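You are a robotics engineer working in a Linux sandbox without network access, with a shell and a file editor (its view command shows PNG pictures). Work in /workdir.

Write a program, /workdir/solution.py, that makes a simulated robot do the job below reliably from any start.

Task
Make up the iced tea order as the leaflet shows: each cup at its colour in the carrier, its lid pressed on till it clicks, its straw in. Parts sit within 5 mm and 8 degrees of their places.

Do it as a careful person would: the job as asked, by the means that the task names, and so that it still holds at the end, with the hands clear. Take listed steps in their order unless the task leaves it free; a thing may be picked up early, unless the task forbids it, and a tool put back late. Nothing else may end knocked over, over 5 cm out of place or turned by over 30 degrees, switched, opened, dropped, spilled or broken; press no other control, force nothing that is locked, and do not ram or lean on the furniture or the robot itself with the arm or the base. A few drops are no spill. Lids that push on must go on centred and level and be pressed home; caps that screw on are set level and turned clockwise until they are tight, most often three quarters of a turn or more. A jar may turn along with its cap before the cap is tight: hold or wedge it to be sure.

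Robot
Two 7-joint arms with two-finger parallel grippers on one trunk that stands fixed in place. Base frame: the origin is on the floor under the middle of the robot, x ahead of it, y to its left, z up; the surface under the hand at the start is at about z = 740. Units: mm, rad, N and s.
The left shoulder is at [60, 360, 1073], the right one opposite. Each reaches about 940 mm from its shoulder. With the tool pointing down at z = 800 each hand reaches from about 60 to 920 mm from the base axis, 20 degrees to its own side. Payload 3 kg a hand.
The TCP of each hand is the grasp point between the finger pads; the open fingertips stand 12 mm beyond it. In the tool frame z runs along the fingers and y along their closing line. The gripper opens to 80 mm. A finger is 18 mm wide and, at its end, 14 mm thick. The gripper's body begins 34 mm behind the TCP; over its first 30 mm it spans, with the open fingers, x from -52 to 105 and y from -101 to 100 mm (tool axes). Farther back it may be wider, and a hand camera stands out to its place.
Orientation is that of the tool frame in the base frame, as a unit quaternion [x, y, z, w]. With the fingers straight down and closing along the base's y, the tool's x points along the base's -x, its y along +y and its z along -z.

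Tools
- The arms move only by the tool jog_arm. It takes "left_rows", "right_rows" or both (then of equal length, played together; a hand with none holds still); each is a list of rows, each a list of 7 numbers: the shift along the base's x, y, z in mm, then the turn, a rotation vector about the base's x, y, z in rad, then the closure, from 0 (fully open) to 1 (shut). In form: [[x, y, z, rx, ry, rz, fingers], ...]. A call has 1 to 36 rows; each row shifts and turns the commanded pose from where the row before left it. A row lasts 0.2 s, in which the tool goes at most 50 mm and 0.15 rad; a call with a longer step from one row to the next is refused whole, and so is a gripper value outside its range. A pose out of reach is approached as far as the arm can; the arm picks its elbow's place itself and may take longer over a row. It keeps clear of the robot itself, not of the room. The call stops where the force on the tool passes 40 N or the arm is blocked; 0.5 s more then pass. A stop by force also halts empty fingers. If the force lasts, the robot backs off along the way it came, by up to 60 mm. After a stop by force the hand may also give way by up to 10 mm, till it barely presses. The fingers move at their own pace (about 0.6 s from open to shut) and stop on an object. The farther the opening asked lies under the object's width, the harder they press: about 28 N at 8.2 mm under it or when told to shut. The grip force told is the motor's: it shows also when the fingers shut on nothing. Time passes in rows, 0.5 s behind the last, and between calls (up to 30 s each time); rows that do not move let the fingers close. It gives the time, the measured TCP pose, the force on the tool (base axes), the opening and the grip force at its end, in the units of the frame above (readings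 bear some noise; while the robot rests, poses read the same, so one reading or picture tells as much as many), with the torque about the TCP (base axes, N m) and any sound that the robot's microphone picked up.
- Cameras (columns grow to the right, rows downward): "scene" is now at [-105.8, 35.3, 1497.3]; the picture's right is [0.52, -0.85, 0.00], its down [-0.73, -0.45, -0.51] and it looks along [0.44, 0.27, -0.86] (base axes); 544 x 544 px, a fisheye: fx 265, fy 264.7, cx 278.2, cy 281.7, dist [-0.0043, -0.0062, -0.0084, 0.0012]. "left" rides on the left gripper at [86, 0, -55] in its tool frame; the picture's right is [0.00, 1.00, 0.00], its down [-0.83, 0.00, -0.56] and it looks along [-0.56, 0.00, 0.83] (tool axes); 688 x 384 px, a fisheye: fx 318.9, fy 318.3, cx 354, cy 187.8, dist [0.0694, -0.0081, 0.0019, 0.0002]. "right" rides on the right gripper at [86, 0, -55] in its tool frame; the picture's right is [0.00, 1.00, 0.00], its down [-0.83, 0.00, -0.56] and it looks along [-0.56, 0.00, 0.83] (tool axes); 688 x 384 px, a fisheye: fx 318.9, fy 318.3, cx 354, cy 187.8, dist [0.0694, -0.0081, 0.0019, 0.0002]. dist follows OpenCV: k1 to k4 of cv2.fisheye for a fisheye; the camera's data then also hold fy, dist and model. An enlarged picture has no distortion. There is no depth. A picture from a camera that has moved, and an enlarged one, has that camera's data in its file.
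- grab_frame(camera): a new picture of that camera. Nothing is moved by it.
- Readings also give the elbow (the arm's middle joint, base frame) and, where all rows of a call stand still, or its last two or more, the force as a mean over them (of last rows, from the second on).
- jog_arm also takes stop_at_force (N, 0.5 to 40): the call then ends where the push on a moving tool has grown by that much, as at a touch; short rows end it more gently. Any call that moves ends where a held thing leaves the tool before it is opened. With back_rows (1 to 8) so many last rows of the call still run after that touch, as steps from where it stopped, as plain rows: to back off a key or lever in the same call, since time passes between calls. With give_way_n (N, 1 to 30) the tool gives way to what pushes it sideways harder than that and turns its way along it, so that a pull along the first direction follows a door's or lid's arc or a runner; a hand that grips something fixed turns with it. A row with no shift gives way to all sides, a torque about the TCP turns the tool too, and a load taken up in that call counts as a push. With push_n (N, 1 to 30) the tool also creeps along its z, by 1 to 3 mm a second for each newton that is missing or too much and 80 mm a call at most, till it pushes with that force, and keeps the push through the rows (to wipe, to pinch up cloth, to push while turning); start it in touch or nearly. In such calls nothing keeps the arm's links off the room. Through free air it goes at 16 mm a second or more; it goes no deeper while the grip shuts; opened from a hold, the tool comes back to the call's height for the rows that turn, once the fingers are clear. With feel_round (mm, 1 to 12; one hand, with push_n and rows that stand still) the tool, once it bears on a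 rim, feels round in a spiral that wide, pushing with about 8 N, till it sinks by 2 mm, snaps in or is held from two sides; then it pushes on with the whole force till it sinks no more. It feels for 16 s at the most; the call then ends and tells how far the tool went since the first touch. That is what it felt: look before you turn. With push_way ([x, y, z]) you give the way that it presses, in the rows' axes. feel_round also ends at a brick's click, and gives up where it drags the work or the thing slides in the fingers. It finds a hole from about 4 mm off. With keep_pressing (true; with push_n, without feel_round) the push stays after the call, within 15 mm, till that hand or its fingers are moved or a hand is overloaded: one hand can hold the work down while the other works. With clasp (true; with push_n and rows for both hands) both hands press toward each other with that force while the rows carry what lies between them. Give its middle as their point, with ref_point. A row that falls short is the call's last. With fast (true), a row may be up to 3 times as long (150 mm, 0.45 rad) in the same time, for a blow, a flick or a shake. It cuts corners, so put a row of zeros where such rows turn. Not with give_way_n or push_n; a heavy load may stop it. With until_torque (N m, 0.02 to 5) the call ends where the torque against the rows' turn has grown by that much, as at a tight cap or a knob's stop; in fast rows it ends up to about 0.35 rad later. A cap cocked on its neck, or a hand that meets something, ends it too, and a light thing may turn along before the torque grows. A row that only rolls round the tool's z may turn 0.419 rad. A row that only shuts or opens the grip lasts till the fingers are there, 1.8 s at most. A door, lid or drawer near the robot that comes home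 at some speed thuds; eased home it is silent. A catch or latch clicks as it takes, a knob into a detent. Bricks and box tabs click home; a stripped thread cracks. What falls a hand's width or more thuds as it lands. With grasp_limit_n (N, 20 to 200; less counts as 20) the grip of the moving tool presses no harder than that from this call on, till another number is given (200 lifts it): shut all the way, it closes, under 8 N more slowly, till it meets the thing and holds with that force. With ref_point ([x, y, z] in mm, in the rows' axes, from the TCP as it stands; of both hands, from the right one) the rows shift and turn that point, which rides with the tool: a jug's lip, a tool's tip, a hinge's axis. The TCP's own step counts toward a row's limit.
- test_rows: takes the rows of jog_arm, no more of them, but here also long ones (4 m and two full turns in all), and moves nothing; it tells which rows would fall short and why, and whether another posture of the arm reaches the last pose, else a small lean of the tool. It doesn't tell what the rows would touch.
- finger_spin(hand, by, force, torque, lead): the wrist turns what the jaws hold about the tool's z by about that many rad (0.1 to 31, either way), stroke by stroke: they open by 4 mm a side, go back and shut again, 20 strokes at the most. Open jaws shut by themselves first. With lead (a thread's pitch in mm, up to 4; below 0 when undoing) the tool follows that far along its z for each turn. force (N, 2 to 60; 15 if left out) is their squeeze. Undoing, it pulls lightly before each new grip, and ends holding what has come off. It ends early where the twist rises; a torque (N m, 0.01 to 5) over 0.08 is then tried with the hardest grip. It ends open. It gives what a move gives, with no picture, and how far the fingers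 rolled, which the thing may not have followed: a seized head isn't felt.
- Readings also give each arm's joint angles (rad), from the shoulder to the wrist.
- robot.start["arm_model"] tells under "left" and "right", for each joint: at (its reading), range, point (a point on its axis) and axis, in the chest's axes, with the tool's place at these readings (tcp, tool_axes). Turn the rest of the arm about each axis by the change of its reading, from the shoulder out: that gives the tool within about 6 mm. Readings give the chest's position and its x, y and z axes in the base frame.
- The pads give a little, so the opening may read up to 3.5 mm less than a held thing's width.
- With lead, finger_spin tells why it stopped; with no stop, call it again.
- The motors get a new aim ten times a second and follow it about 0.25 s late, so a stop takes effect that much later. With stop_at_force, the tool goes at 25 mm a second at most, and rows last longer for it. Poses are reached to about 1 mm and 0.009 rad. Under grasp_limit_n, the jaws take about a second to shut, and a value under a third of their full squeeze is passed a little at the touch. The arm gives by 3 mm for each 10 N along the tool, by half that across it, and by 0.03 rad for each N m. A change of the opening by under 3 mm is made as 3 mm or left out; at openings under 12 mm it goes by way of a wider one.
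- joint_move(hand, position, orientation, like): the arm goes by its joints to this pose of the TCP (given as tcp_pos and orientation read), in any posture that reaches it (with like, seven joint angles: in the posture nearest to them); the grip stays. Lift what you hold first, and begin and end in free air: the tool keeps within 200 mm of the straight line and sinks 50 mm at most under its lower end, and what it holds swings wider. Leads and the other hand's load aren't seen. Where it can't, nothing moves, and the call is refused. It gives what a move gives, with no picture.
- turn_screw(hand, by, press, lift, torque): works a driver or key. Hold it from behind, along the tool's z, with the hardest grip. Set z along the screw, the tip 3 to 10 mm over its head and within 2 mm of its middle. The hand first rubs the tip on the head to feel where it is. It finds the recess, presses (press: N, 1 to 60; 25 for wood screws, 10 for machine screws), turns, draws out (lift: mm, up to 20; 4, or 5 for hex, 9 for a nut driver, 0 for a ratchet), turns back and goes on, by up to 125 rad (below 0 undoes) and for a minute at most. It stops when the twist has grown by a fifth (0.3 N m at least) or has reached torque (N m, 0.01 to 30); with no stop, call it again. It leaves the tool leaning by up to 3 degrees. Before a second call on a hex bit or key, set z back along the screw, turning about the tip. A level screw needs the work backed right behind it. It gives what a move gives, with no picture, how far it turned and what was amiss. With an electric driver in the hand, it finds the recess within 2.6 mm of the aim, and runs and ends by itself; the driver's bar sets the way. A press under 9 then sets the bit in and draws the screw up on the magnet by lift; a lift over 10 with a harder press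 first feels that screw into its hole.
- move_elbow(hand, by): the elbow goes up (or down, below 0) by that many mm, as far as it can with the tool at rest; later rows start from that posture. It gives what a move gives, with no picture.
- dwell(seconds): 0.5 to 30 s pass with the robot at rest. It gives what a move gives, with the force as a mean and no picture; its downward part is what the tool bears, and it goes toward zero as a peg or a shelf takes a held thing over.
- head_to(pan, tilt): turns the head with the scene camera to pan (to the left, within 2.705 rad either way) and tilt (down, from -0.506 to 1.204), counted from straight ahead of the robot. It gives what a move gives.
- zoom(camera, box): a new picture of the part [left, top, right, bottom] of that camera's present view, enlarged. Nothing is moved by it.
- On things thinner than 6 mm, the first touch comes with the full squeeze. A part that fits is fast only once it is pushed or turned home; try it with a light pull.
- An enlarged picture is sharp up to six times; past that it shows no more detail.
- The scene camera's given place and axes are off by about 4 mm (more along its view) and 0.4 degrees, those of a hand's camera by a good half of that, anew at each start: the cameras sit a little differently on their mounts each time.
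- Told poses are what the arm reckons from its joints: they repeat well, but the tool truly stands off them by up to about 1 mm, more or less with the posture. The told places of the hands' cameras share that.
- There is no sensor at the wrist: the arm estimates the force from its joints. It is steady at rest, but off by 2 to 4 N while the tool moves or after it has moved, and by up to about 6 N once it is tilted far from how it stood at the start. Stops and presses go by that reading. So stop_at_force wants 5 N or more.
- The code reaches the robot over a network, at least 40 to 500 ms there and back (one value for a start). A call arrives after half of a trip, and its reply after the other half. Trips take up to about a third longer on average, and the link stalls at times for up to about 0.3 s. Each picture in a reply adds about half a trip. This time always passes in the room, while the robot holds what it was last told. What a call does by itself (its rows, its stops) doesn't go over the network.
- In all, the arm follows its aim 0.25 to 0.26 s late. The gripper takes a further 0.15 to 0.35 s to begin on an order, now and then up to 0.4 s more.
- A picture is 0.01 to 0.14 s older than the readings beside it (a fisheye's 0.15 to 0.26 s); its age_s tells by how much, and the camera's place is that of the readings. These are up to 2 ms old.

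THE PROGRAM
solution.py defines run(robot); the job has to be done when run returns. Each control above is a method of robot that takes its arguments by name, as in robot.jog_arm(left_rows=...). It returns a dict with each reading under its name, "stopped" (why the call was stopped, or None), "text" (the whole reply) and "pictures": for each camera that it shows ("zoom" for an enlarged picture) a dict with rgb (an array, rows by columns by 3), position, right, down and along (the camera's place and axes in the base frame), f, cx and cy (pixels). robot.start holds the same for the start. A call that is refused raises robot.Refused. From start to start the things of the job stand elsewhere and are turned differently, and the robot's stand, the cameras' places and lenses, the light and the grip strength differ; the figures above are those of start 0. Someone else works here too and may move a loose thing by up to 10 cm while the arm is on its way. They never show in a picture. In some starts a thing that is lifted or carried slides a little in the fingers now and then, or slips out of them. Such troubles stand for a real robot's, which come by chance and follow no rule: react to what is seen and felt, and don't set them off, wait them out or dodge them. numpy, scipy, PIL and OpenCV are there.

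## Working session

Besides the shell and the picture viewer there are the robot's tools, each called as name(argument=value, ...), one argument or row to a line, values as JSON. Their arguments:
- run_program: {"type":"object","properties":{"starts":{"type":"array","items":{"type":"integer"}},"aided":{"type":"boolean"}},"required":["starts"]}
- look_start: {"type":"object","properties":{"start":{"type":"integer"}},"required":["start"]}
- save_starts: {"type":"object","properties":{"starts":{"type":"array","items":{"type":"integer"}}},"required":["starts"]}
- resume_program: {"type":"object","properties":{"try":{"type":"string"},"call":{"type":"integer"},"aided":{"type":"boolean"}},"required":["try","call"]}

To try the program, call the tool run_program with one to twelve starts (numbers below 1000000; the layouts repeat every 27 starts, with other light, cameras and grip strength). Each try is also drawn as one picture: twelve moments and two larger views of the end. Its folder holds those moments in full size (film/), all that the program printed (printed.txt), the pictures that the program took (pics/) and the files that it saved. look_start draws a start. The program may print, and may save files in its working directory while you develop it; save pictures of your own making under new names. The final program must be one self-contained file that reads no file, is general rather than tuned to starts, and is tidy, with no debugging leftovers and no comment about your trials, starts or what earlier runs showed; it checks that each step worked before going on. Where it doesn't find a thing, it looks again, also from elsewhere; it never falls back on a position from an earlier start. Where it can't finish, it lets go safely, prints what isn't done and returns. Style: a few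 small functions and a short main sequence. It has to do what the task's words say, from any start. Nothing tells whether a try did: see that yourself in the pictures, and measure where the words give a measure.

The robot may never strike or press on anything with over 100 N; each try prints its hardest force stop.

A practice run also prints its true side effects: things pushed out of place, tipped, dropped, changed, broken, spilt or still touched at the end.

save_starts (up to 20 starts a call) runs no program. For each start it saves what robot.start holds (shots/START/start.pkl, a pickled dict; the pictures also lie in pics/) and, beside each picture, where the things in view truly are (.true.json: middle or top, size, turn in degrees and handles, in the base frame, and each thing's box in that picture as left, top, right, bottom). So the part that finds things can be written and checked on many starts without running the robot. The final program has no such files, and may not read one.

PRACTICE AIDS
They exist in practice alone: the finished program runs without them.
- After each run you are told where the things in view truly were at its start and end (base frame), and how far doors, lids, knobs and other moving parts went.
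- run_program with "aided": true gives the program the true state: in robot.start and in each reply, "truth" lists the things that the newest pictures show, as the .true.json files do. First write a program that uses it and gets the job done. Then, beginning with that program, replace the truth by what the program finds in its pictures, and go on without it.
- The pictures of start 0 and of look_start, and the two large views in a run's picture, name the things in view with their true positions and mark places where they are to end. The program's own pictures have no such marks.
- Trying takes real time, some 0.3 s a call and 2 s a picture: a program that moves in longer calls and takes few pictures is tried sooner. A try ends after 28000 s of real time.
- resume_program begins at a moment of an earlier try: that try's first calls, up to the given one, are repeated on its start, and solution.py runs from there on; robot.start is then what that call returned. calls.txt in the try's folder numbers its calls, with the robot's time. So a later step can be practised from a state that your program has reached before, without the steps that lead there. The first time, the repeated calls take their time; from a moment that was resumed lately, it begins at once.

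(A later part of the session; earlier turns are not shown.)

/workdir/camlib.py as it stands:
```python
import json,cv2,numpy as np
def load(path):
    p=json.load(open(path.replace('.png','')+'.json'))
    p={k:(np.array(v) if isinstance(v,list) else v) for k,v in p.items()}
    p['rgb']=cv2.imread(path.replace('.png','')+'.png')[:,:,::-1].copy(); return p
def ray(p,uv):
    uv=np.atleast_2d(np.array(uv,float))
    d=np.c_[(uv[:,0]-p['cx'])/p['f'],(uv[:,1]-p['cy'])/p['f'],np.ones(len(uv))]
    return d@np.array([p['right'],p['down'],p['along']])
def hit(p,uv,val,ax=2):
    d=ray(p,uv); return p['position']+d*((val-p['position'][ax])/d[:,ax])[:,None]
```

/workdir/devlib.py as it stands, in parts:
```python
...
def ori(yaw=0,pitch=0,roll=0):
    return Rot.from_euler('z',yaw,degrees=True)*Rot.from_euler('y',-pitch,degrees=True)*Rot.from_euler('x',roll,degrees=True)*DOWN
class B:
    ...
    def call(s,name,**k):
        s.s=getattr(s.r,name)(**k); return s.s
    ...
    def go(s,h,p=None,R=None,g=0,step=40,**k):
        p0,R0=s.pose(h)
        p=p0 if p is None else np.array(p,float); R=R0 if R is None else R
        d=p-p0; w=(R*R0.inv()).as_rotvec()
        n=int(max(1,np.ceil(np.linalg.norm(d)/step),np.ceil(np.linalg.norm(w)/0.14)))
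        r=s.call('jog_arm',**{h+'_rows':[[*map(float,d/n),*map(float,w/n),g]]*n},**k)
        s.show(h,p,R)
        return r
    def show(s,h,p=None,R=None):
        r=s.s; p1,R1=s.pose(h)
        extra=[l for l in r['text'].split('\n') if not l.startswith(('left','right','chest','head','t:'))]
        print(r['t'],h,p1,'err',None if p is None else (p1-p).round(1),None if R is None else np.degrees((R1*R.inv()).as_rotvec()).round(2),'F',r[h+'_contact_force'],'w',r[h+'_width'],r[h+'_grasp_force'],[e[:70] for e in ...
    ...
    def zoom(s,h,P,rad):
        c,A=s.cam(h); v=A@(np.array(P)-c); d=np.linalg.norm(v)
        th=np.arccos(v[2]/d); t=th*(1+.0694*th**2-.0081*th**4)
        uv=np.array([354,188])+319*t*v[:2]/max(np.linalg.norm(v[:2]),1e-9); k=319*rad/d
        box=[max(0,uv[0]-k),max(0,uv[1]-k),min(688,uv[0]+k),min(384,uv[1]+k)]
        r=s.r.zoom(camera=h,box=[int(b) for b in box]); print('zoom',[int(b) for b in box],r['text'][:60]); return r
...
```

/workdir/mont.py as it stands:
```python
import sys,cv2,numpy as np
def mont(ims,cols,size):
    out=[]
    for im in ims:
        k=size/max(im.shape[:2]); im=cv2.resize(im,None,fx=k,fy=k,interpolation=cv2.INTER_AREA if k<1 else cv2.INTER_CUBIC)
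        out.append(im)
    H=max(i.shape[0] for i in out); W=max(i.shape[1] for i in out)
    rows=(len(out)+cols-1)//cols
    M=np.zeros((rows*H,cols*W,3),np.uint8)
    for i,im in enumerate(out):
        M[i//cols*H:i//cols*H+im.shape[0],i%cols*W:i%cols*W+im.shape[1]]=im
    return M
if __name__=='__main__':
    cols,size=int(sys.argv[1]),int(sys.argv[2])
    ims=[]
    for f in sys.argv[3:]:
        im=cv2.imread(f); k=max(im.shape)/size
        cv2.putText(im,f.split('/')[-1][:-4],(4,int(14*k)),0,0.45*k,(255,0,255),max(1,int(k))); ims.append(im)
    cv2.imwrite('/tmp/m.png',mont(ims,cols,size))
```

View /tmp/m.png

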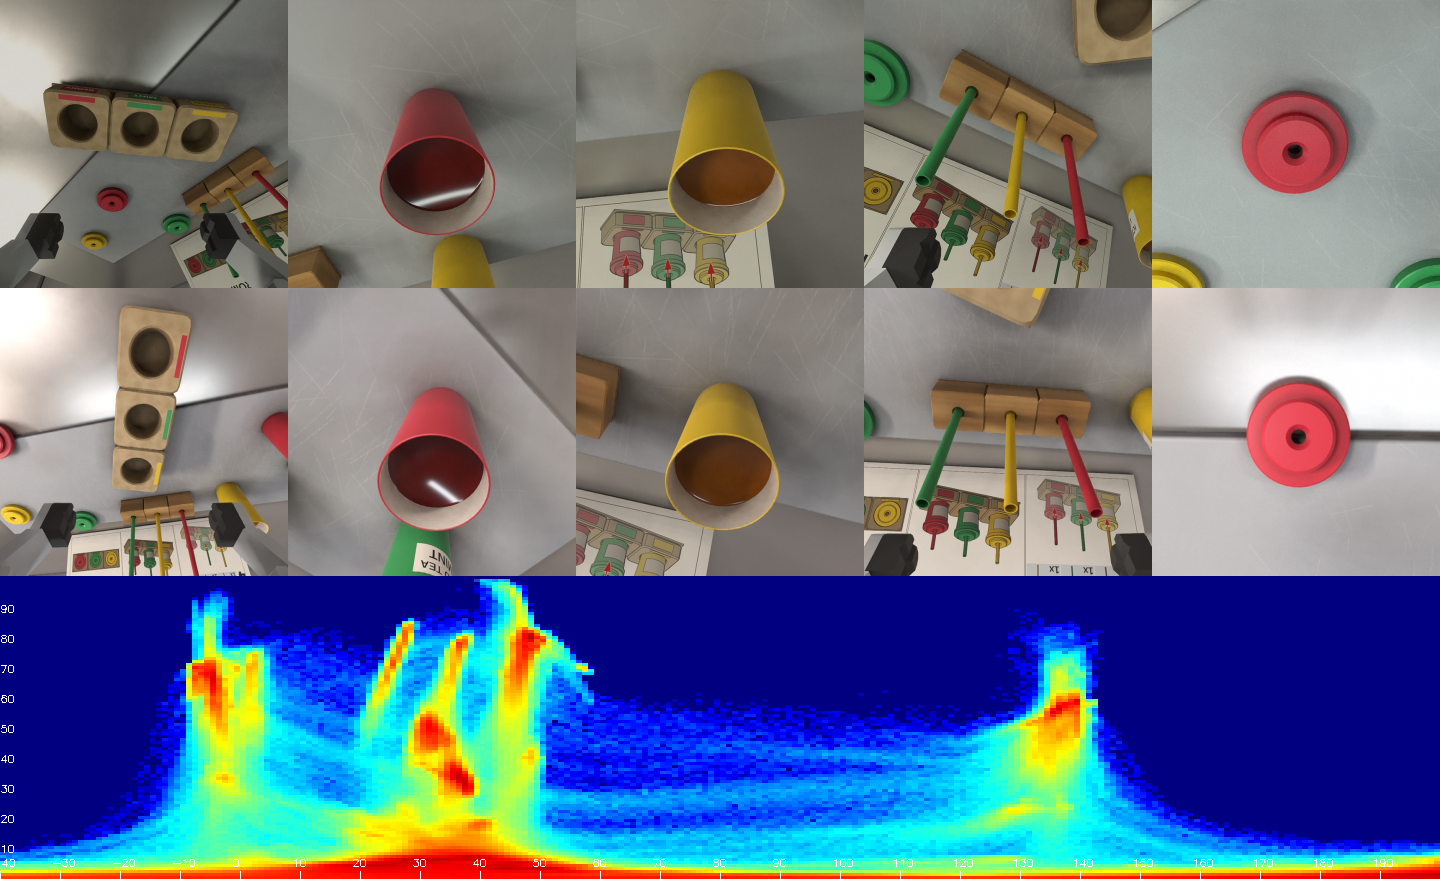

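```bash
cd /workdir; mkdir -p src; cat > src/a_head.py <<'E'
import itertools

import cv2
import numpy as np
from scipy.spatial.transform import Rotation

UP = np.array([0.0, 0.0, 1.0])
TABLE = 740.0

def frame(place=(0, 0, 0), axes=np.eye(3)):
    pose = np.eye(4)
    pose[:3, :3], pose[:3, 3] = axes, place
    return pose


def turn(axis, degrees):
    return frame(axes=Rotation.from_euler(axis, degrees, degrees=True).as_matrix())


def moved(pose, points):
    return np.asarray(points, float) @ pose[:3, :3].T + pose[:3, 3]


def lathe(*profile):
    a = np.linspace(0, 2 * np.pi, 48, endpoint=False)
    return np.vstack([np.c_[r * np.cos(a), r * np.sin(a), np.full(len(a), z)] for r, z in profile])


def box(xs, ys, zs):
    return np.array(list(itertools.product(xs, ys, zs)), float)


TINTS = {
    "red": ((-30, -18, 6, 16), (0.22, 0.55, 1, 2)),
    "green": ((85, 110, 160, 180), (0.16, 0.42, 1, 2)),
    "yellow": ((38.5, 42.5, 62, 75), (0.3, 0.6, 1, 2)),
    "pulp": ((22, 29, 42, 48), (0.14, 0.27, 0.44, 0.56)),
    "wood": ((20, 27, 36, 41), (0.25, 0.46, 0.64, 0.74)),
}


class View:
    def __init__(self, picture, offset=(0, 0, 0)):
        self.axes = np.array([picture["right"], picture["down"], picture["along"]], float)
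        self.eye = np.array(picture["position"], float) + np.array(offset) @ self.axes
        self.f, self.centre = picture["f"], np.array([picture["cx"], picture["cy"]])
        rgb = cv2.GaussianBlur(np.asarray(picture["rgb"], np.float32), (0, 0), 0.7) + 1
        few = rgb[::4, ::4].reshape(-1, 3)
        grey = few[(np.ptp(few, axis=1) < 0.25 * few.max(1)) & (few.max(1) > 40) & (few.max(1) < 245)]
        if len(grey) > 500:
            rgb /= np.median(grey / grey.mean(1, keepdims=True), axis=0)
        hue, self.sat, self.value = cv2.split(cv2.cvtColor(rgb, cv2.COLOR_RGB2HSV))
        self.hue = (hue + 90) % 360 - 90
        self.maps = {"dark": -2 * np.log(self.value), "plain": 6 * np.log(self.value)}

    def tint(self, name):
        if name not in self.maps:
            hues, sats = TINTS[name]
            self.maps[name] = np.float32(np.interp(self.hue, hues, (0, 1, 1, 0)) * np.interp(self.sat, sats, (0, 1, 1, 0))
                                         * np.interp(self.value, (12, 24), (0, 1)))
        return self.maps[name]

    def pixels(self, points):
        local = (points - self.eye) @ self.axes.T
        return self.f * local[..., :2] / np.maximum(local[..., 2:], 1) + self.centre

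    def scale(self, point):
        return self.f / max((point - self.eye) @ self.axes[2], 1)

    def shows(self, uv):
        return np.all((uv > 3) & (uv < len(self.hue) - 4), axis=-1)

    def sample(self, name, uv):
        return cv2.remap(self.tint(name), np.float32(uv), None, cv2.INTER_LINEAR, borderMode=cv2.BORDER_REPLICATE)

    def contrast(self, name, uv, step):
        drop = self.sample(name, uv - step) - self.sample(name, uv + step)
        return np.abs(drop) if name == "plain" else drop


def hull(view, points, pose):
    uv = view.pixels(moved(pose, points))
    order = cv2.convexHull(np.float32(uv), returnPoints=False)[:, 0]
    order = np.append(order, order[0])
    sides = np.diff(uv[order], axis=0)
    lengths = np.linalg.norm(sides, axis=1) + 1e-9
    return points[order], uv[order], sides[:, ::-1] * (1, -1) / lengths[:, None], lengths


def outline(view, shape, pose, count, margin):
    """Per tint: points of the shape on its outline in the view, and the outward normals in the picture."""
    found = []
    for name, solids, mouths in shape:
        mouths = [m for m in mouths if (view.eye - moved(pose, m[0])) @ pose[:3, 2] > 0]
        hulls = [hull(view, piece, pose) for piece in solids + mouths]
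        points, normals = [], []
        for i, (corners, _, outward, lengths) in enumerate(hulls):
            at = np.interp((np.arange(count) + 0.5) / count * lengths.sum(), np.r_[0, np.cumsum(lengths)], np.arange(len(corners)))
            side = at.astype(int)
            points.append(corners[side] + (at - side)[:, None] * (corners[side + 1] - corners[side]))
            normals.append(outward[side] * (1 if i < len(solids) else -1))
        points, normals = np.vstack(points), np.vstack(normals)
        uv = view.pixels(moved(pose, points))
        probes = np.stack([uv - margin * normals, uv + margin * normals])
        within = [np.all(probes @ outward.T < np.sum(corners[:-1] * outward, 1), axis=-1) for _, corners, outward, _ in hulls]
        covered = np.any(within[:len(solids)], axis=0) & ~np.any(within[len(solids):], axis=0)
        keep = covered[0] & ~covered[1]
        if keep.any():
            found.append((name, points[keep], normals[keep]))
    return found


def edge_gaps(view, shape, pose, reach):
    """Outline points, the directions across the outline there, and how far (mm) the seen edge lies along them."""
    rows = []
    for name, points, normals in outline(view, shape, pose, 90, 1.0):
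        points = moved(pose, points)
        uv = view.pixels(points)
        span = int(np.clip(reach * view.scale(points.mean(0)), 2, 90)) + 1
        steps = np.arange(-span, span + 1)
        drop = view.contrast(name, uv[:, None] + steps[:, None] * normals[:, None], 1.5 * normals[:, None])
        best = 1 + np.argmax((np.tanh(drop) * np.exp(-0.7 * (steps / span) ** 2))[:, 1:-1]
                             * (drop[:, 1:-1] >= np.maximum(drop[:, :-2], drop[:, 2:])), axis=1)
        near = np.maximum(drop, 1e-6) ** 2 * (np.abs(steps - steps[best, None]) <= 2)
        gaps = np.where(drop[np.arange(len(uv)), best] > 0.25, near @ steps / near.sum(1), np.nan)
        scales = view.f / ((points - view.eye) @ view.axes[2])
        across = np.c_[normals, -np.sum(normals * (uv - view.centre), 1) / view.f] @ view.axes
        rows.append(np.c_[points, across, gaps / scales, scales][view.shows(uv)])
    return np.vstack(rows)


def fit(views, shape, pose, reach=8.0, slack=(30, 30, 30, 0.5, 0.5, 0.5)):
    """Moves the pose till the shape's outline lies on the pictures' edges. Gives it and the share that does."""
    middle = np.vstack(shape[0][1]).mean(0)
    start, change = pose, np.zeros(6)
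    stiffness = 1 / np.maximum(slack, 1e-6) ** 2
    for width in np.geomspace(reach, 1.2, 9):
        rows = np.vstack([edge_gaps(view, shape, pose, width) for view in views])
        seen = rows[np.isfinite(rows[:, 6])]
        slope = np.c_[seen[:, 3:6], np.cross(seen[:, :3] - moved(pose, middle), seen[:, 3:6])]
        step = np.zeros(6)
        for _ in range(4):
            spread = np.maximum(width / 4, 0.7 / seen[:, 7])
            weight = 1 / (1 + ((seen[:, 6] - slope @ step) / (2 * spread)) ** 2) ** 2 / (3 * spread) ** 2
            step = np.linalg.solve((slope.T * weight) @ slope + np.diag(stiffness),
                                   (slope.T * weight) @ seen[:, 6] - stiffness * change)
        change += step
        pivot = moved(start, middle)
        pose = frame(pivot + change[:3], Rotation.from_rotvec(change[3:]).as_matrix()) @ frame(-pivot) @ start
    good = np.abs(seen[:, 6] - slope @ step) < np.maximum(0.7, 1.3 / seen[:, 7])
    return pose, good.sum() / max(len(rows), 40)
E
cat > vis.py <<'E'
import cv2,numpy as np
def draw(S,view,rgb,items):
    im=np.ascontiguousarray(np.asarray(rgb)[:,:,::-1]).copy()
    for shape,pose in items:
        for name,pts,n in S.outline(view,shape,pose,90,1.0):
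            for u in view.pixels(S.moved(pose,pts)):
                if np.all(np.abs(u)<5000): cv2.circle(im,(int(u[0]*16),int(u[1]*16)),16,(255,0,255) if name!='red' else (255,255,0),-1,cv2.LINE_AA,4)
    return im
E
cat > t1.py <<'E'
import sys,pickle; sys.path.insert(0,'src')
import a_head as S
from a_head import *
from vis import draw
from mont import mont
np.set_printoptions(precision=1,suppress=True,linewidth=200)
def rbox(hx,hy,r,z): 
    p=lathe((r,z)); return p+np.sign(p.round(6))*(hx-r,hy-r,0)
def shape(n):
    c=n.split()[0]
    if 'carrier' in n:
        blk=np.vstack([rbox(41.5,39.5,10,4),rbox(41.5,39.5,10,35),rbox(39,37,8,38)])
        return [('pulp',[blk+(x,0,0) for x in(-84,0,84)]+[box((-126,126),(-40,40),(0,4))],[])]+[(c,[box((x-22,x+22),(-36,-30),(38,))],[]) for c,x in(('red',84),('green',0),('yellow',-84))]
    if 'lid' in n: return [(c,[lathe((31.4,0),(31.4,7.8),(30.2,9)),lathe((22,9),(22,14.5),(20.5,16))],[])]
    if 'cup' in n: return [(c,[lathe((22,0),(29,95))],[lathe((28.2,95))])]
    if 'straw' in n: return [(c,[lathe((4,0),(4,150))],[])]
if __name__=='__main__':
  ims=[]
  for s in (0,2,11,20,21,24):
    D=pickle.load(open(f'runs/009_start{s}/data.pkl','rb'))
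    for d in D[5:]:
        t=d['truth'][d['tag']]
        if t['tilt']>30 or 'straw' in d['tag']: continue
        h=t['size'][2]
        P=frame(np.array(t['centre'][:2]+[752 if t['tilt']==0 else t['centre'][2]-h/2]))@turn('z',t['yaw'])
        v=View(d['pic']); sh=shape(d['tag'])
        Q,q=fit([v],sh,P)
        Q2,q2=fit([v],sh,P,slack=(30,30,30,0,0,.5))
        e=moved(Q,(0,0,h/2))-moved(P,(0,0,h/2));e2=moved(Q2,(0,0,h/2))-moved(P,(0,0,h/2))
        print(s,d['tag'].ljust(17),'free',v.axes@e,'tilt %.1f/%d q %.2f'%(np.degrees(np.arccos(min(1,Q[2,2]))),t['tilt'],q),'flat',v.axes@e2,'%.2f'%q2,'dist %.0f'%np.linalg.norm(v.eye-t['centre']))
        if s in(2,24) and d['tag'] in('pulp cup carrier',) or s==24 and d['tag'] in('green tea cup',): ims.append(draw(S,v,d['pic']['rgb'],[(sh,Q)]))
  ims.append(cv2.resize(D[1]['pic']['rgb'][200:450,0:250,::-1],(688,688),interpolation=cv2.INTER_CUBIC))
  cv2.imwrite('/tmp/m.png',mont(ims,2,688))
E
time python3 t1.py
```

```text
0 pulp cup carrier  free [-4.1  0.   1.8] tilt 4.9/5 q 0.99 flat [-4.4  2.3 -1. ] 0.74 dist 264
0 yellow tea cup    free [-3.7 -0.1  3.8] tilt 0.2/0 q 1.00 flat [-3.6 -0.2  3.7] 1.00 dist 276
0 red cup lid       free [-1.7  2.8  1.9] tilt 0.9/0 q 1.00 flat [-1.7  2.6  2.4] 1.00 dist 247
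0 green cup lid     free [-2.2  3.2  2.7] tilt 0.3/0 q 1.00 flat [-2.3  3.2  2.2] 1.00 dist 315
0 yellow cup lid    free [-2.3  1.7  1.4] tilt 0.4/0 q 1.00 flat [-2.3  1.7  1.6] 1.00 dist 263
2 pulp cup carrier  free [-0.1  1.1  3.6] tilt 12.6/13 q 0.98 flat [ 2.4  1.5 -5.3] 0.57 dist 267
2 red tea cup       free [-0.7 -0.1  5.2] tilt 0.1/0 q 0.79 flat [-0.7 -0.1  5.3] 0.81 dist 239
2 green tea cup     free [-0.6 -0.2  4.9] tilt 0.1/0 q 1.00 flat [-0.6 -0.2  4.9] 1.00 dist 238
2 yellow tea cup    free [-0.3  0.4  5.3] tilt 0.0/0 q 1.00 flat [-0.3  0.4  5.3] 1.00 dist 272
2 red cup lid       free [-0.2 -0.6  0.3] tilt 1.5/0 q 0.97 flat [-0.2 -0.9  1.2] 0.98 dist 248
2 green cup lid     free [-0.3 -0.6  0.5] tilt 1.6/0 q 0.96 flat [-0.3 -1.   1.6] 0.98 dist 249
2 yellow cup lid    free [-0.6 -0.5  0.1] tilt 1.4/0 q 0.99 flat [-0.6 -0.9  1. ] 1.00 dist 247
11 pulp cup carrier  free [ 1.4 -1.6 -2.8] tilt 0.1/0 q 0.95 flat [ 1.4 -1.6 -2.9] 0.94 dist 263
11 red tea cup       free [ 1.7 -1.9 -0.7] tilt 0.3/0 q 0.88 flat [ 1.7 -1.8 -1. ] 0.88 dist 239
11 green tea cup     free [ 1.2 -2.1 -1.3] tilt 0.0/0 q 0.97 flat [ 1.2 -2.1 -1.3] 0.97 dist 236
11 yellow tea cup    free [ 2.3 -2.1 -1. ] tilt 0.2/0 q 1.00 flat [ 2.3 -2.1 -1. ] 1.00 dist 263
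11 red cup lid       free [ 0.1 -2.2 -5.8] tilt 0.9/0 q 0.99 flat [ 0.1 -2.4 -5.3] 0.99 dist 248
11 green cup lid     free [-1.2 -2.2 -5.2] tilt 0.2/0 q 0.99 flat [-1.3 -2.2 -5. ] 0.99 dist 275
11 yellow cup lid    free [-0.8 -1.9 -5.8] tilt 1.1/0 q 0.99 flat [-0.8 -2.2 -5.1] 0.99 dist 248
20 pulp cup carrier  free [ 0.6 -0.4 -2.4] tilt 0.4/0 q 0.97 flat [ 0.8 -0.5 -2.4] 0.94 dist 265
20 green tea cup     free [ 0.3 -0.6 -0.5] tilt 0.2/0 q 0.97 flat [ 0.2 -0.6 -0.5] 0.97 dist 250
20 yellow tea cup    free [ 0.7 -0.6 -0.1] tilt 0.3/0 q 0.96 flat [ 0.6 -0.5 -0. ] 0.97 dist 263
20 red cup lid       free [-0.7 -1.4 -1.1] tilt 1.2/0 q 1.00 flat [-0.7 -1.7 -0.3] 1.00 dist 249
20 green cup lid     free [-0.3 -1.6  0.7] tilt 0.3/0 q 1.00 flat [-0.3 -1.6  1.2] 1.00 dist 311
20 yellow cup lid    free [-1.  -1.7 -1.4] tilt 1.9/0 q 0.99 flat [-1.  -2.1 -0.2] 0.98 dist 249
21 pulp cup carrier  free [0.4 1.8 0.9] tilt 5.1/5 q 0.99 flat [0.  2.  0.4] 0.74 dist 266
21 red tea cup       free [0.7 1.9 3. ] tilt 0.2/0 q 0.83 flat [0.9 2.  2.9] 0.83 dist 236
21 green tea cup     free [1.2 1.8 2.7] tilt 0.2/0 q 0.98 flat [1.3 1.7 2.7] 0.98 dist 238
21 yellow tea cup    free [0.4 1.9 2.7] tilt 0.3/0 q 1.00 flat [0.5 1.9 2.7] 1.00 dist 239
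21 red cup lid       free [ 1.3 -2.2 -0.5] tilt 14.4/21 q 1.00 flat [ 1.3 -0.9 -1.3] 0.74 dist 250
21 green cup lid     free [ 1.  -2.3  1.3] tilt 1.1/0 q 0.97 flat [ 1.  -2.5  2.2] 1.00 dist 256
21 yellow cup lid    free [ 1.4 -2.2  1.4] tilt 1.1/0 q 1.00 flat [ 1.4 -2.5  2. ] 1.00 dist 248
24 pulp cup carrier  free [ 0.7 -1.4 -3.1] tilt 0.5/0 q 1.00 flat [ 0.7 -1.6 -2.9] 0.99 dist 265
24 red tea cup       free [ 1.4 -1.3  0.1] tilt 0.3/0 q 0.88 flat [ 1.4 -1.2 -0.2] 0.88 dist 239
24 green tea cup     free [ 1.4 -1.9 -1.1] tilt 0.1/0 q 1.00 flat [ 1.4 -1.9 -1.1] 1.00 dist 238
24 yellow tea cup    free [ 1.7 -1.4 -0.2] tilt 0.2/0 q 0.97 flat [ 1.6 -1.3 -0.2] 0.97 dist 238
24 red cup lid       free [ 1.3  1.7 -0. ] tilt 1.0/0 q 0.98 flat [1.3 1.5 0.6] 0.98 dist 247
24 green cup lid     free [1.1 1.6 0.4] tilt 0.8/0 q 0.98 flat [1.1 1.4 1. ] 0.98 dist 253
24 yellow cup lid    free [ 1.9  1.9 -0.4] tilt 1.5/0 q 1.00 flat [1.9 1.5 0.5] 1.00 dist 247
real	0m3.791s
user	0m3.624s
sys	0m0.235s
```

View /tmp/m.png

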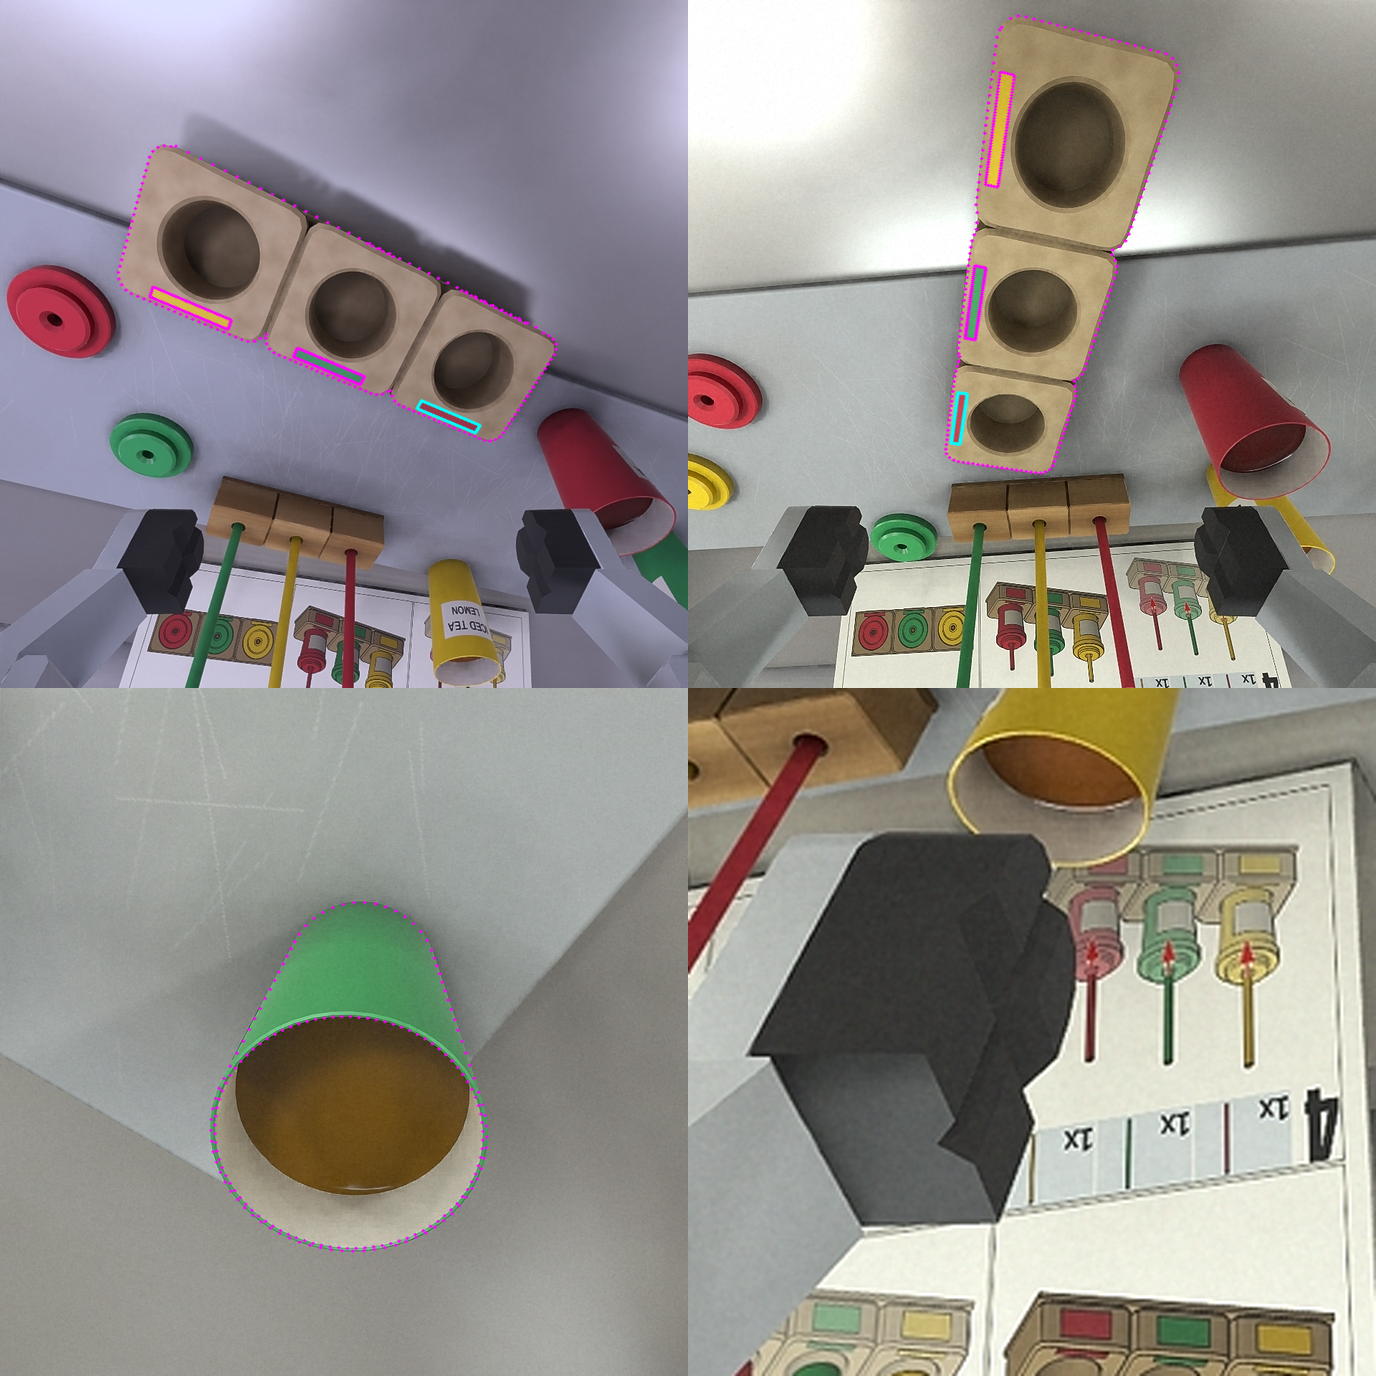

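```bash
cd /workdir; cat > t2.py <<'E'
from t1 import *
from camlib import ray
def tool(d,key='state'):
    r=d[key]; return frame(r[d['cam']+'_tcp_pos'],Rotation.from_quat(r[d['cam']+'_orientation']).as_matrix())
D=pickle.load(open(f'runs/009_start24/data.pkl','rb'))
d=D[1]; print(d['read'].keys())
T=tool(d); v=View(d['pic']); Ti=np.linalg.inv(T)
print('mount',moved(Ti,v.eye),np.round(v.axes@T[:3,:3],4).tolist())
eye=moved(Ti,v.eye-np.array([1.4,-1.5,-1])@v.axes)
pts=[]
for uv,ax,val in [((862,835),0,8.7),((1032,835),0,8.7),((1066,915),2,12.5),((1076,975),0,-8.7),((1000,1222),0,-8.7),((862,1226),0,-8.7),((750,1053),0,8.7)]:
    u=(np.array(uv)-688+.5)*250/688-.5+(0,200)
    r=ray(d['pic'],u)[0]@T[:3,:3]
    pts.append(eye+r*(val-eye[ax])/r[ax])
PAD=np.array(pts).round(1); print(PAD)
res=[]
for s in (0,2,11,20,21,24):
    D=pickle.load(open(f'runs/009_start{s}/data.pkl','rb'))
    off={}
    for d in (D[1],D[3]):
        T=tool(d); v=View(d['pic'])
        Q,q=fit([v],[('dark',[PAD,PAD*(1,-1,1)],[])],T,reach=6,slack=(30,30,30,0,0,0))
        off[d['cam']]=v.axes@(T[:3,3]-Q[:3,3]); print(s,d['cam'],off[d['cam']],'%.2f'%q,moved(np.linalg.inv(T),v.eye),(v.axes@T[:3,:3])[2]*100,d['state'][d['cam']+'_width'])
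    line=''
    for d in D[5:]:
        t=d['truth'][d['tag']]
        if t['tilt']>15 or 'straw' in d['tag']: continue
        h=t['size'][2]
        P=frame(np.array(t['centre'][:2]+[752 if t['tilt']==0 else t['centre'][2]-h/2]))@turn('z',t['yaw'])
        v=View(d['pic'],off[d['cam']]); sh=shape(d['tag'])
        Q,q=fit([v],sh,P)
        e=moved(Q,(0,0,h/2))-moved(P,(0,0,h/2))
        line+=' '+d['tag'].split()[-1][:3]+str(v.axes@e); res.append((d['tag'].split()[-1],v.axes@e))
    print('   ',line)
for k in('carrier','cup','lid'):
    a=np.array([e for n,e in res if n==k]); print(k,a.mean(0),a.std(0))
E
python3 t2.py
```

```text
dict_keys(['stopped', '1.73 times; it has an f, cx and cy of its own'])
mount [ 85.5  -0.7 -54.4] [[-0.0004, 1.0, -0.0005], [-0.8266, -0.0005, -0.5627], [-0.5627, 0.0002, 0.8266]]
[[  8.7 -50.5   9.2]
 [  8.7 -39.8   9.2]
 [ -3.4 -41.3  12.5]
 [ -8.7 -41.4  11.5]
 [ -8.7 -40.8  -5.8]
 [ -8.7 -49.1  -6. ]
 [  8.7 -50.3  -5.8]]
0 left [ 3.4  0.3 -4.5] 0.96 [ 85.4  -0.6 -54.5] [-56.2  -0.1  82.7] 79.9
0 right [ 0.7 -1.4 -4.4] 0.97 [ 85.6   0.4 -54.1] [-56.1   0.   82.8] 79.9
     car[-0.6  0.3 -2.8] cup[-0.2  0.1 -0.7] lid[-1.   1.4 -2.5] lid[-1.5  1.9 -1.6] lid[-1.6  0.3 -3. ]
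2 left [ 0.8 -0.5 -6. ] 0.97 [ 86.   -0.1 -54.6] [-56.1   0.   82.8] 80.0
2 right [ 0.1 -0.4 -2.6] 0.96 [ 85.5  -0.2 -54.8] [-56.2   0.1  82.7] 80.0
     car[ 0.7  0.6 -2.4] cup[ 0.1 -0.6 -0.8] cup[ 0.2 -0.7 -1.1] cup[ 0.5 -0.1 -0.7] lid[-0.2 -1.  -2.4] lid[-0.2 -1.  -2.1] lid[-0.5 -0.9 -2.6]
11 left [-1.4  1.2  0.2] 0.96 [ 85.6  -0.5 -54.4] [-56.2  -0.   82.7] 79.9
11 right [0.5 1.9 3.3] 0.95 [ 85.4   0.1 -54.6] [-56.2   0.   82.7] 79.9
     car[-0.  -0.4 -2.6] cup[ 0.3 -0.7 -0.5] cup[-0.2 -0.9 -1.2] cup[ 0.9 -0.9 -0.9] lid[ 0.7 -0.4 -2.5] lid[-0.7 -0.4 -1.9] lid[-0.3 -0.1 -2.5]
20 left [-0.3  0.  -0.7] 0.97 [ 85.1   0.2 -54.6] [-56.1  -0.   82.8] 80.1
20 right [ 0.3  0.  -1.6] 0.98 [ 86.    0.5 -54.5] [-56.1  -0.   82.8] 80.1
     car[ 0.4 -0.3 -3.1] cup[ 0.  -0.6 -1.2] cup[ 0.4 -0.6 -0.8] lid[-0.4 -1.4 -2.7] lid[ 0.1 -1.6 -0.9] lid[-0.7 -1.7 -3. ]
21 left [-0.6 -2.2 -4.5] 0.96 [ 85.3  -0.3 -54.4] [-56.3  -0.   82.6] 80.0
21 right [-0.5  3.  -3.5] 0.96 [ 86.1   0.2 -54.2] [-56.2  -0.   82.7] 80.0
     car[-0.2 -0.4 -3.7] cup[ 0.2 -0.3 -1.5] cup[ 0.6 -0.4 -1.9] cup[-0.2 -0.3 -1.8] lid[ 0.4  0.7 -2.2] lid[ 0.9  0.8 -2.1]
24 left [-0.7  0.9 -0.6] 0.96 [ 85.5  -0.7 -54.4] [-56.3   0.   82.7] 80.0
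24 right [-1.4 -2.3 -2. ] 0.97 [ 85.6   0.4 -54.9] [-56.1   0.   82.8] 80.0
     car[-0.  -0.5 -3.8] cup[ 0.7 -0.5 -0.5] cup[ 0.7 -1.  -1.7] cup[ 1.  -0.5 -0.9] lid[-0.2 -0.6 -2.1] lid[-0.4 -0.8 -1.6] lid[ 0.5 -0.4 -2.4]
carrier [ 0.  -0.1 -3.1] [0.4 0.4 0.5]
cup [ 0.3 -0.5 -1.1] [0.4 0.3 0.4]
lid [-0.3 -0.3 -2.2] [0.7 1.  0.5]
```

```bash
cd /workdir; cat > t3.py <<'E'
from t1 import *
import time
def scores(view, shape, pose, shifts, margin=3.5):
    middle = frame(shifts.mean(0)) @ pose
    step = max(1.8, margin * view.scale(middle[:3, 3]))
    total, count = np.zeros(len(shifts)), 0
    for name, points, normals in outline(view, shape, middle, 36, step):
        uv = view.pixels(moved(pose, points) + shifts[:, None])
        total += np.sum(np.clip(view.contrast(name, uv, step * normals), 0, 1) * view.shows(uv), axis=1)
        count += len(points)
    return total / max(count, 1)

def search(view, shape, rests, spots, slack=(30,30,0,0,0,.5)):
    found = []
    middle = np.vstack(shape[0][1]).mean(0)
    for rest in rests:
        centre = moved(rest, middle)
        shifts = np.c_[spots - centre[:2], np.zeros(len(spots))]
        if shape[0][0] in TINTS:
            key=shape[0][0]+' near'
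            if key not in view.maps: view.maps[key]=cv2.dilate(view.tint(shape[0][0]),np.ones((7,7)))
            uv=view.pixels(centre + shifts); ok=view.shows(uv); shifts=shifts[ok]; uv=uv[ok].round().astype(int)
            shifts = shifts[view.maps[key][uv[:,1],uv[:,0]] > 0.5]
        cells = shifts[:, :2] // 200 @ (1, 100)
        for cell in np.unique(cells):
            group = shifts[cells == cell]
            s = scores(view, shape, rest, group)
            found.append((s.max(), frame(group[s.argmax()]) @ rest))
    found.sort(key=lambda f: -f[0])
    out=[]
    for s,p in found[:4]:
        p,q=fit([view],shape,p,6,slack)
        out.append((scores(view,shape,p,np.zeros((1,3)))[0],p,q,s))
    return sorted(out,key=lambda f:-f[0])
def rests(n):
    on=frame((0,0,752))
    if 'carrier' in n: return [turn('z',a)@on for a in range(0,360,6)]
    if 'block' in n: return [turn('z',a)@on for a in range(-120,-59,6)]
    if 'board' in n: return [turn('z',a)@frame((0,0,740)) for a in np.arange(-99,-80,1.5)]
    if 'lid' in n: return [on]
    if 'cup' in n: return [on]+[turn('z',a)@frame((0,0,762))@turn('y',85.8) for a in range(0,360,15)]
    if 'straw' in n: return [frame((0,0,757))]+[turn('z',a)@frame((0,0,756))@turn('y',90) for a in range(0,180,5)]
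def shp(n):
    if 'block' in n: return [('wood',[box((-75,75),(-20,20),(0,33))],[])]
    if 'board' in n: return [('plain',[box((-380,380),(-130,130),(12,))],[])]
    return shape(n)
def grid(x0,x1,y0,y1,s=4): return np.mgrid[x0:x1:s,y0:y1:s].reshape(2,-1).T.astype(float)
if __name__=='__main__':
  ims=[]
  for s in (0,2,11,20,21,24):
    D=pickle.load(open(f'runs/009_start{s}/data.pkl','rb'))
    d=D[4]; v=View(d['pic']); items=[]; t0=time.time(); line=''
    for n,t in sorted(D[-1]['truth'].items(),key=lambda a:a[0].split()[-1]):
        if n.split()[-1] not in('carrier','cup','lid','straw','block','board'): continue
        spots=grid(350,920,-500,750) if 'board' not in n else grid(-130,-20,-40,41)+blk[:2]
        r=search(v,shp(n),rests(n),spots)
        sc,p,q,s0=r[0]; items.append((shp(n),p))
        if 'block' in n: blk=p[:3,3]
        c=moved(p,(0,0,t['size'][2]/2))
        alt=max([a[0] for a in r if np.linalg.norm(a[1][:3,3]-p[:3,3])>20]+[0])
        line+='%s %s %.2f/%.2f/%.2f; '%(n[0]+n.split()[-1][:3],(c-t['centre'])[:2].round().astype(int),sc,q,alt)
    print(s,'%.1fs'%(time.time()-t0),line)
    ims.append(draw(S,v,d['pic']['rgb'],items)[100:380])
  cv2.imwrite('/tmp/m.png',mont(ims,2,700))
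E
python3 t3.py
```

```text
0 8.1s wblo [21  4] 0.75/0.73/0.00; gboa [14  4] 0.87/0.88/0.00; pcar [11  4] 0.45/0.78/0.00; ycup [18  6] 0.88/0.86/0.50; gcup [15  7] 0.88/0.88/0.61; rcup [14  4] 0.52/0.53/0.42; ylid [18  4] 0.99/1.00/0.45; glid [20  4] 0.99/1.00/0.69; rlid [17  4] 0.99/1.00/0.55; ystr [46  9] 0.72/0.70/0.58; gstr [143  16] 0.70/0.99/0.40; rstr [134  30] 0.83/0.99/0.63; 
2 9.2s wblo [10 -1] 0.67/0.47/0.00; gboa [3 1] 0.80/0.81/0.00; pcar [5 1] 0.45/0.76/0.27; ycup [7 2] 0.78/0.82/0.42; gcup [5 2] 0.90/0.85/0.51; rcup [41  8] 0.56/0.58/0.53; ylid [7 0] 0.99/1.00/0.37; glid [7 0] 0.99/1.00/0.47; rlid [6 0] 0.99/1.00/0.59; ystr [121  -3] 0.62/0.90/0.00; gstr [134 -11] 0.50/1.00/0.37; rstr [130   4] 0.72/0.86/0.67; 
11 8.8s wblo [10  7] 0.72/0.51/0.00; gboa [4 5] 0.83/0.86/0.00; pcar [5 3] 0.60/0.75/0.00; ycup [8 7] 0.97/0.96/0.00; gcup [7 7] 0.97/0.96/0.51; rcup [40 23] 0.62/0.60/0.58; ylid [7 4] 0.98/1.00/0.52; glid [9 5] 0.99/1.00/0.51; rlid [7 5] 0.98/1.00/0.68; ystr [113  31] 0.80/0.86/0.00; gstr [131  28] 0.79/1.00/0.58; rstr [126  41] 0.90/0.94/0.00; 
20 7.8s wblo [13 14] 0.75/0.70/0.00; gboa [8 9] 0.95/0.90/0.00; pcar [10 10] 0.68/0.75/0.00; ycup [10 11] 0.89/0.87/0.52; gcup [ 9 10] 0.87/0.87/0.51; rcup [1 9] 0.73/0.74/0.00; ylid [11 10] 0.98/1.00/0.42; glid [13 11] 0.99/1.00/0.42; rlid [10 10] 0.99/1.00/0.62; ystr [119  35] 0.82/0.87/0.63; gstr [130  31] 0.84/0.99/0.62; rstr [123  42] 0.89/0.99/0.64; 
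21 9.4s wblo [ 9 -6] 0.77/0.68/0.00; gboa [ 4 -7] 0.86/0.83/0.00; pcar [ 1 -5] 0.65/0.78/0.25; ycup [ 8 -6] 0.98/0.96/0.51; gcup [ 6 -4] 0.62/0.67/0.43; rcup [ 7 -4] 0.64/0.62/0.62; ylid [ 6 -8] 0.99/1.00/0.50; glid [ 8 -8] 0.99/1.00/0.44; rlid [117 483] 0.72/0.71/0.65; ystr [116   1] 0.80/0.84/0.00; gstr [129  -6] 0.86/0.99/0.00; rstr [117   8] 0.94/0.99/0.00; 
24 11.1s wblo [-1  1] 0.65/0.48/0.00; gboa [-4  2] 0.84/0.79/0.00; pcar [-5 -1] 0.61/0.80/0.26; ycup [-3 -2] 0.59/0.60/0.50; gcup [-5 -3] 0.95/0.95/0.50; rcup [33  5] 0.57/0.58/0.53; ylid [-4  0] 0.99/1.00/0.48; glid [-3 -1] 0.98/1.00/0.47; rlid [-3  0] 0.99/1.00/0.67; ystr [114  -3] 0.86/0.87/0.86; gstr [113 -10] 0.67/1.00/0.53; rstr [108   3] 0.90/1.00/0.69; 
```

View /tmp/m.png

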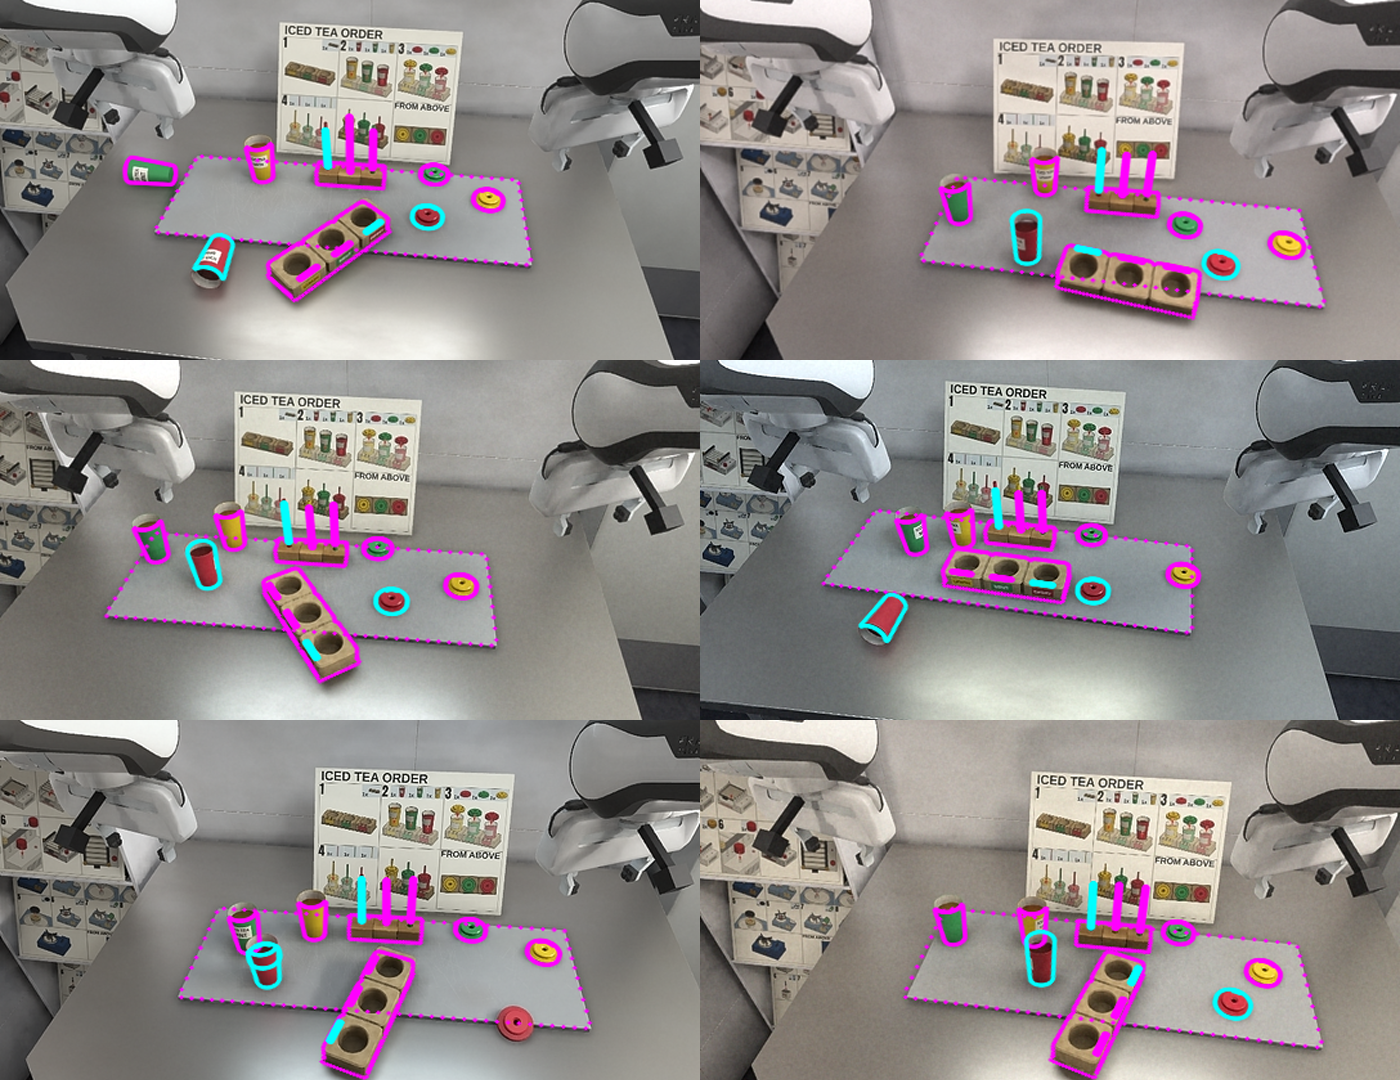

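```bash
cd /workdir; python3 - <<'E'
import pickle,cv2,numpy as np
from camlib import *
np.set_printoptions(precision=0,suppress=True,linewidth=200)
k=544/400
for s,o,pts,bc in ((0,0,[(1193,308),(1141,137),(805,243),(885,122)],(740,140)),(11,400,[(1178,729),(1135,551),(815,681),(878,540)],(683,211)),(20,800,[(1174,1107),(1117,940),(803,1062)],(740,203)),(21,1200,[(815,1492),(880,1360)],(650,59))):
    D=pickle.load(open(f'runs/009_start{s}/data.pkl','rb'))
    h=hit(D[4]['pic'],(np.array(pts)-(800,o))*k,740)[:,:2]
    print(s,h.tolist() and h.round().tolist(),'rel',(h-bc).round().tolist())
D=pickle.load(open(f'runs/009_start0/data.pkl','rb'))
p=D[4]['pic']; k=544/700
print('leaflet foot',hit(p,np.array([(277,153),(449,164)])*k,742))
for y in (335,): print('top',hit(p,np.array([(279,23)])*k,1005),hit(p,np.array([(464,31)])*k,1005))
E
cat > body.py <<'E'
def run(robot):
    b=B(robot)
    for rows in ([[100,0,-100,0,0,0,0]],[[100,0,-100,0,0,0,0],[300,0,0,0,0,0,0],[-300,0,0,0,0,0,0]],[[0,0,0,0,0,1.5,0]]*3,[[-80,-450,0,0,0,0,0]],[[0,0,-200,0,0,0,0],[0,0,0,0,-2.2,0,0]]):
        r=robot.test_rows(left_rows=rows); print({k:v for k,v in r.items() if k!='truth'})
    b.go('left',[600,450,1100],ori(70,40))
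    robot.zoom(camera='left',box=[90,0,618,384])
    b.go('left',[450,450,1100],ori(50,40))
    robot.zoom(camera='left',box=[90,0,618,384])
    b.go('right',[550,-250,1100],ori(-60,40))
    robot.zoom(camera='right',box=[90,0,618,384])
    b.call('joint_move',hand='left',position=[520,450,1120],orientation=list(ori(-20,12).as_quat()),like=[0,0,0,2,0,1,0]); b.show('left'); print(b.s['left_joint angles'],b.s['left_elbow'])
    b.call('joint_move',hand='right',position=[520,-250,1120],orientation=list(ori(20,12).as_quat()),like=[0,0,0,2,0,1,0]); b.show('right'); print(b.s['right_joint angles'],b.s['right_elbow'])
    for box in ([90,0,618,300],[90,-100,618,300],[100.5,0,400,250]):
        try:
            r=robot.zoom(camera='left',box=box); print({k:v for k,v in r['pictures']['zoom'].items() if k in('f','cx','cy')})
        except robot.Refused as e: print('refused',e)
E
cat devlib.py body.py > solution.py
```

```text
0 [[362.0, -446.0], [1225.0, -482.0], [439.0, 728.0], [1211.0, 791.0]] rel [[-378.0, -586.0], [485.0, -622.0], [-301.0, 588.0], [471.0, 651.0]]
11 [[298.0, -390.0], [1101.0, -431.0], [314.0, 616.0], [1047.0, 754.0]] rel [[-385.0, -601.0], [418.0, -642.0], [-369.0, 405.0], [364.0, 543.0]]
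20 [[358.0, -397.0], [1184.0, -365.0], [371.0, 690.0]] rel [[-382.0, -600.0], [444.0, -568.0], [-369.0, 487.0]]
21 [[283.0, 595.0], [899.0, 677.0]] rel [[-367.0, 536.0], [249.0, 618.0]]
leaflet foot [[1663.  516.  742.]
 [1647.  -82.  742.]]
top [[2292.  630. 1005.]] [[2254. -110. 1005.]]
```

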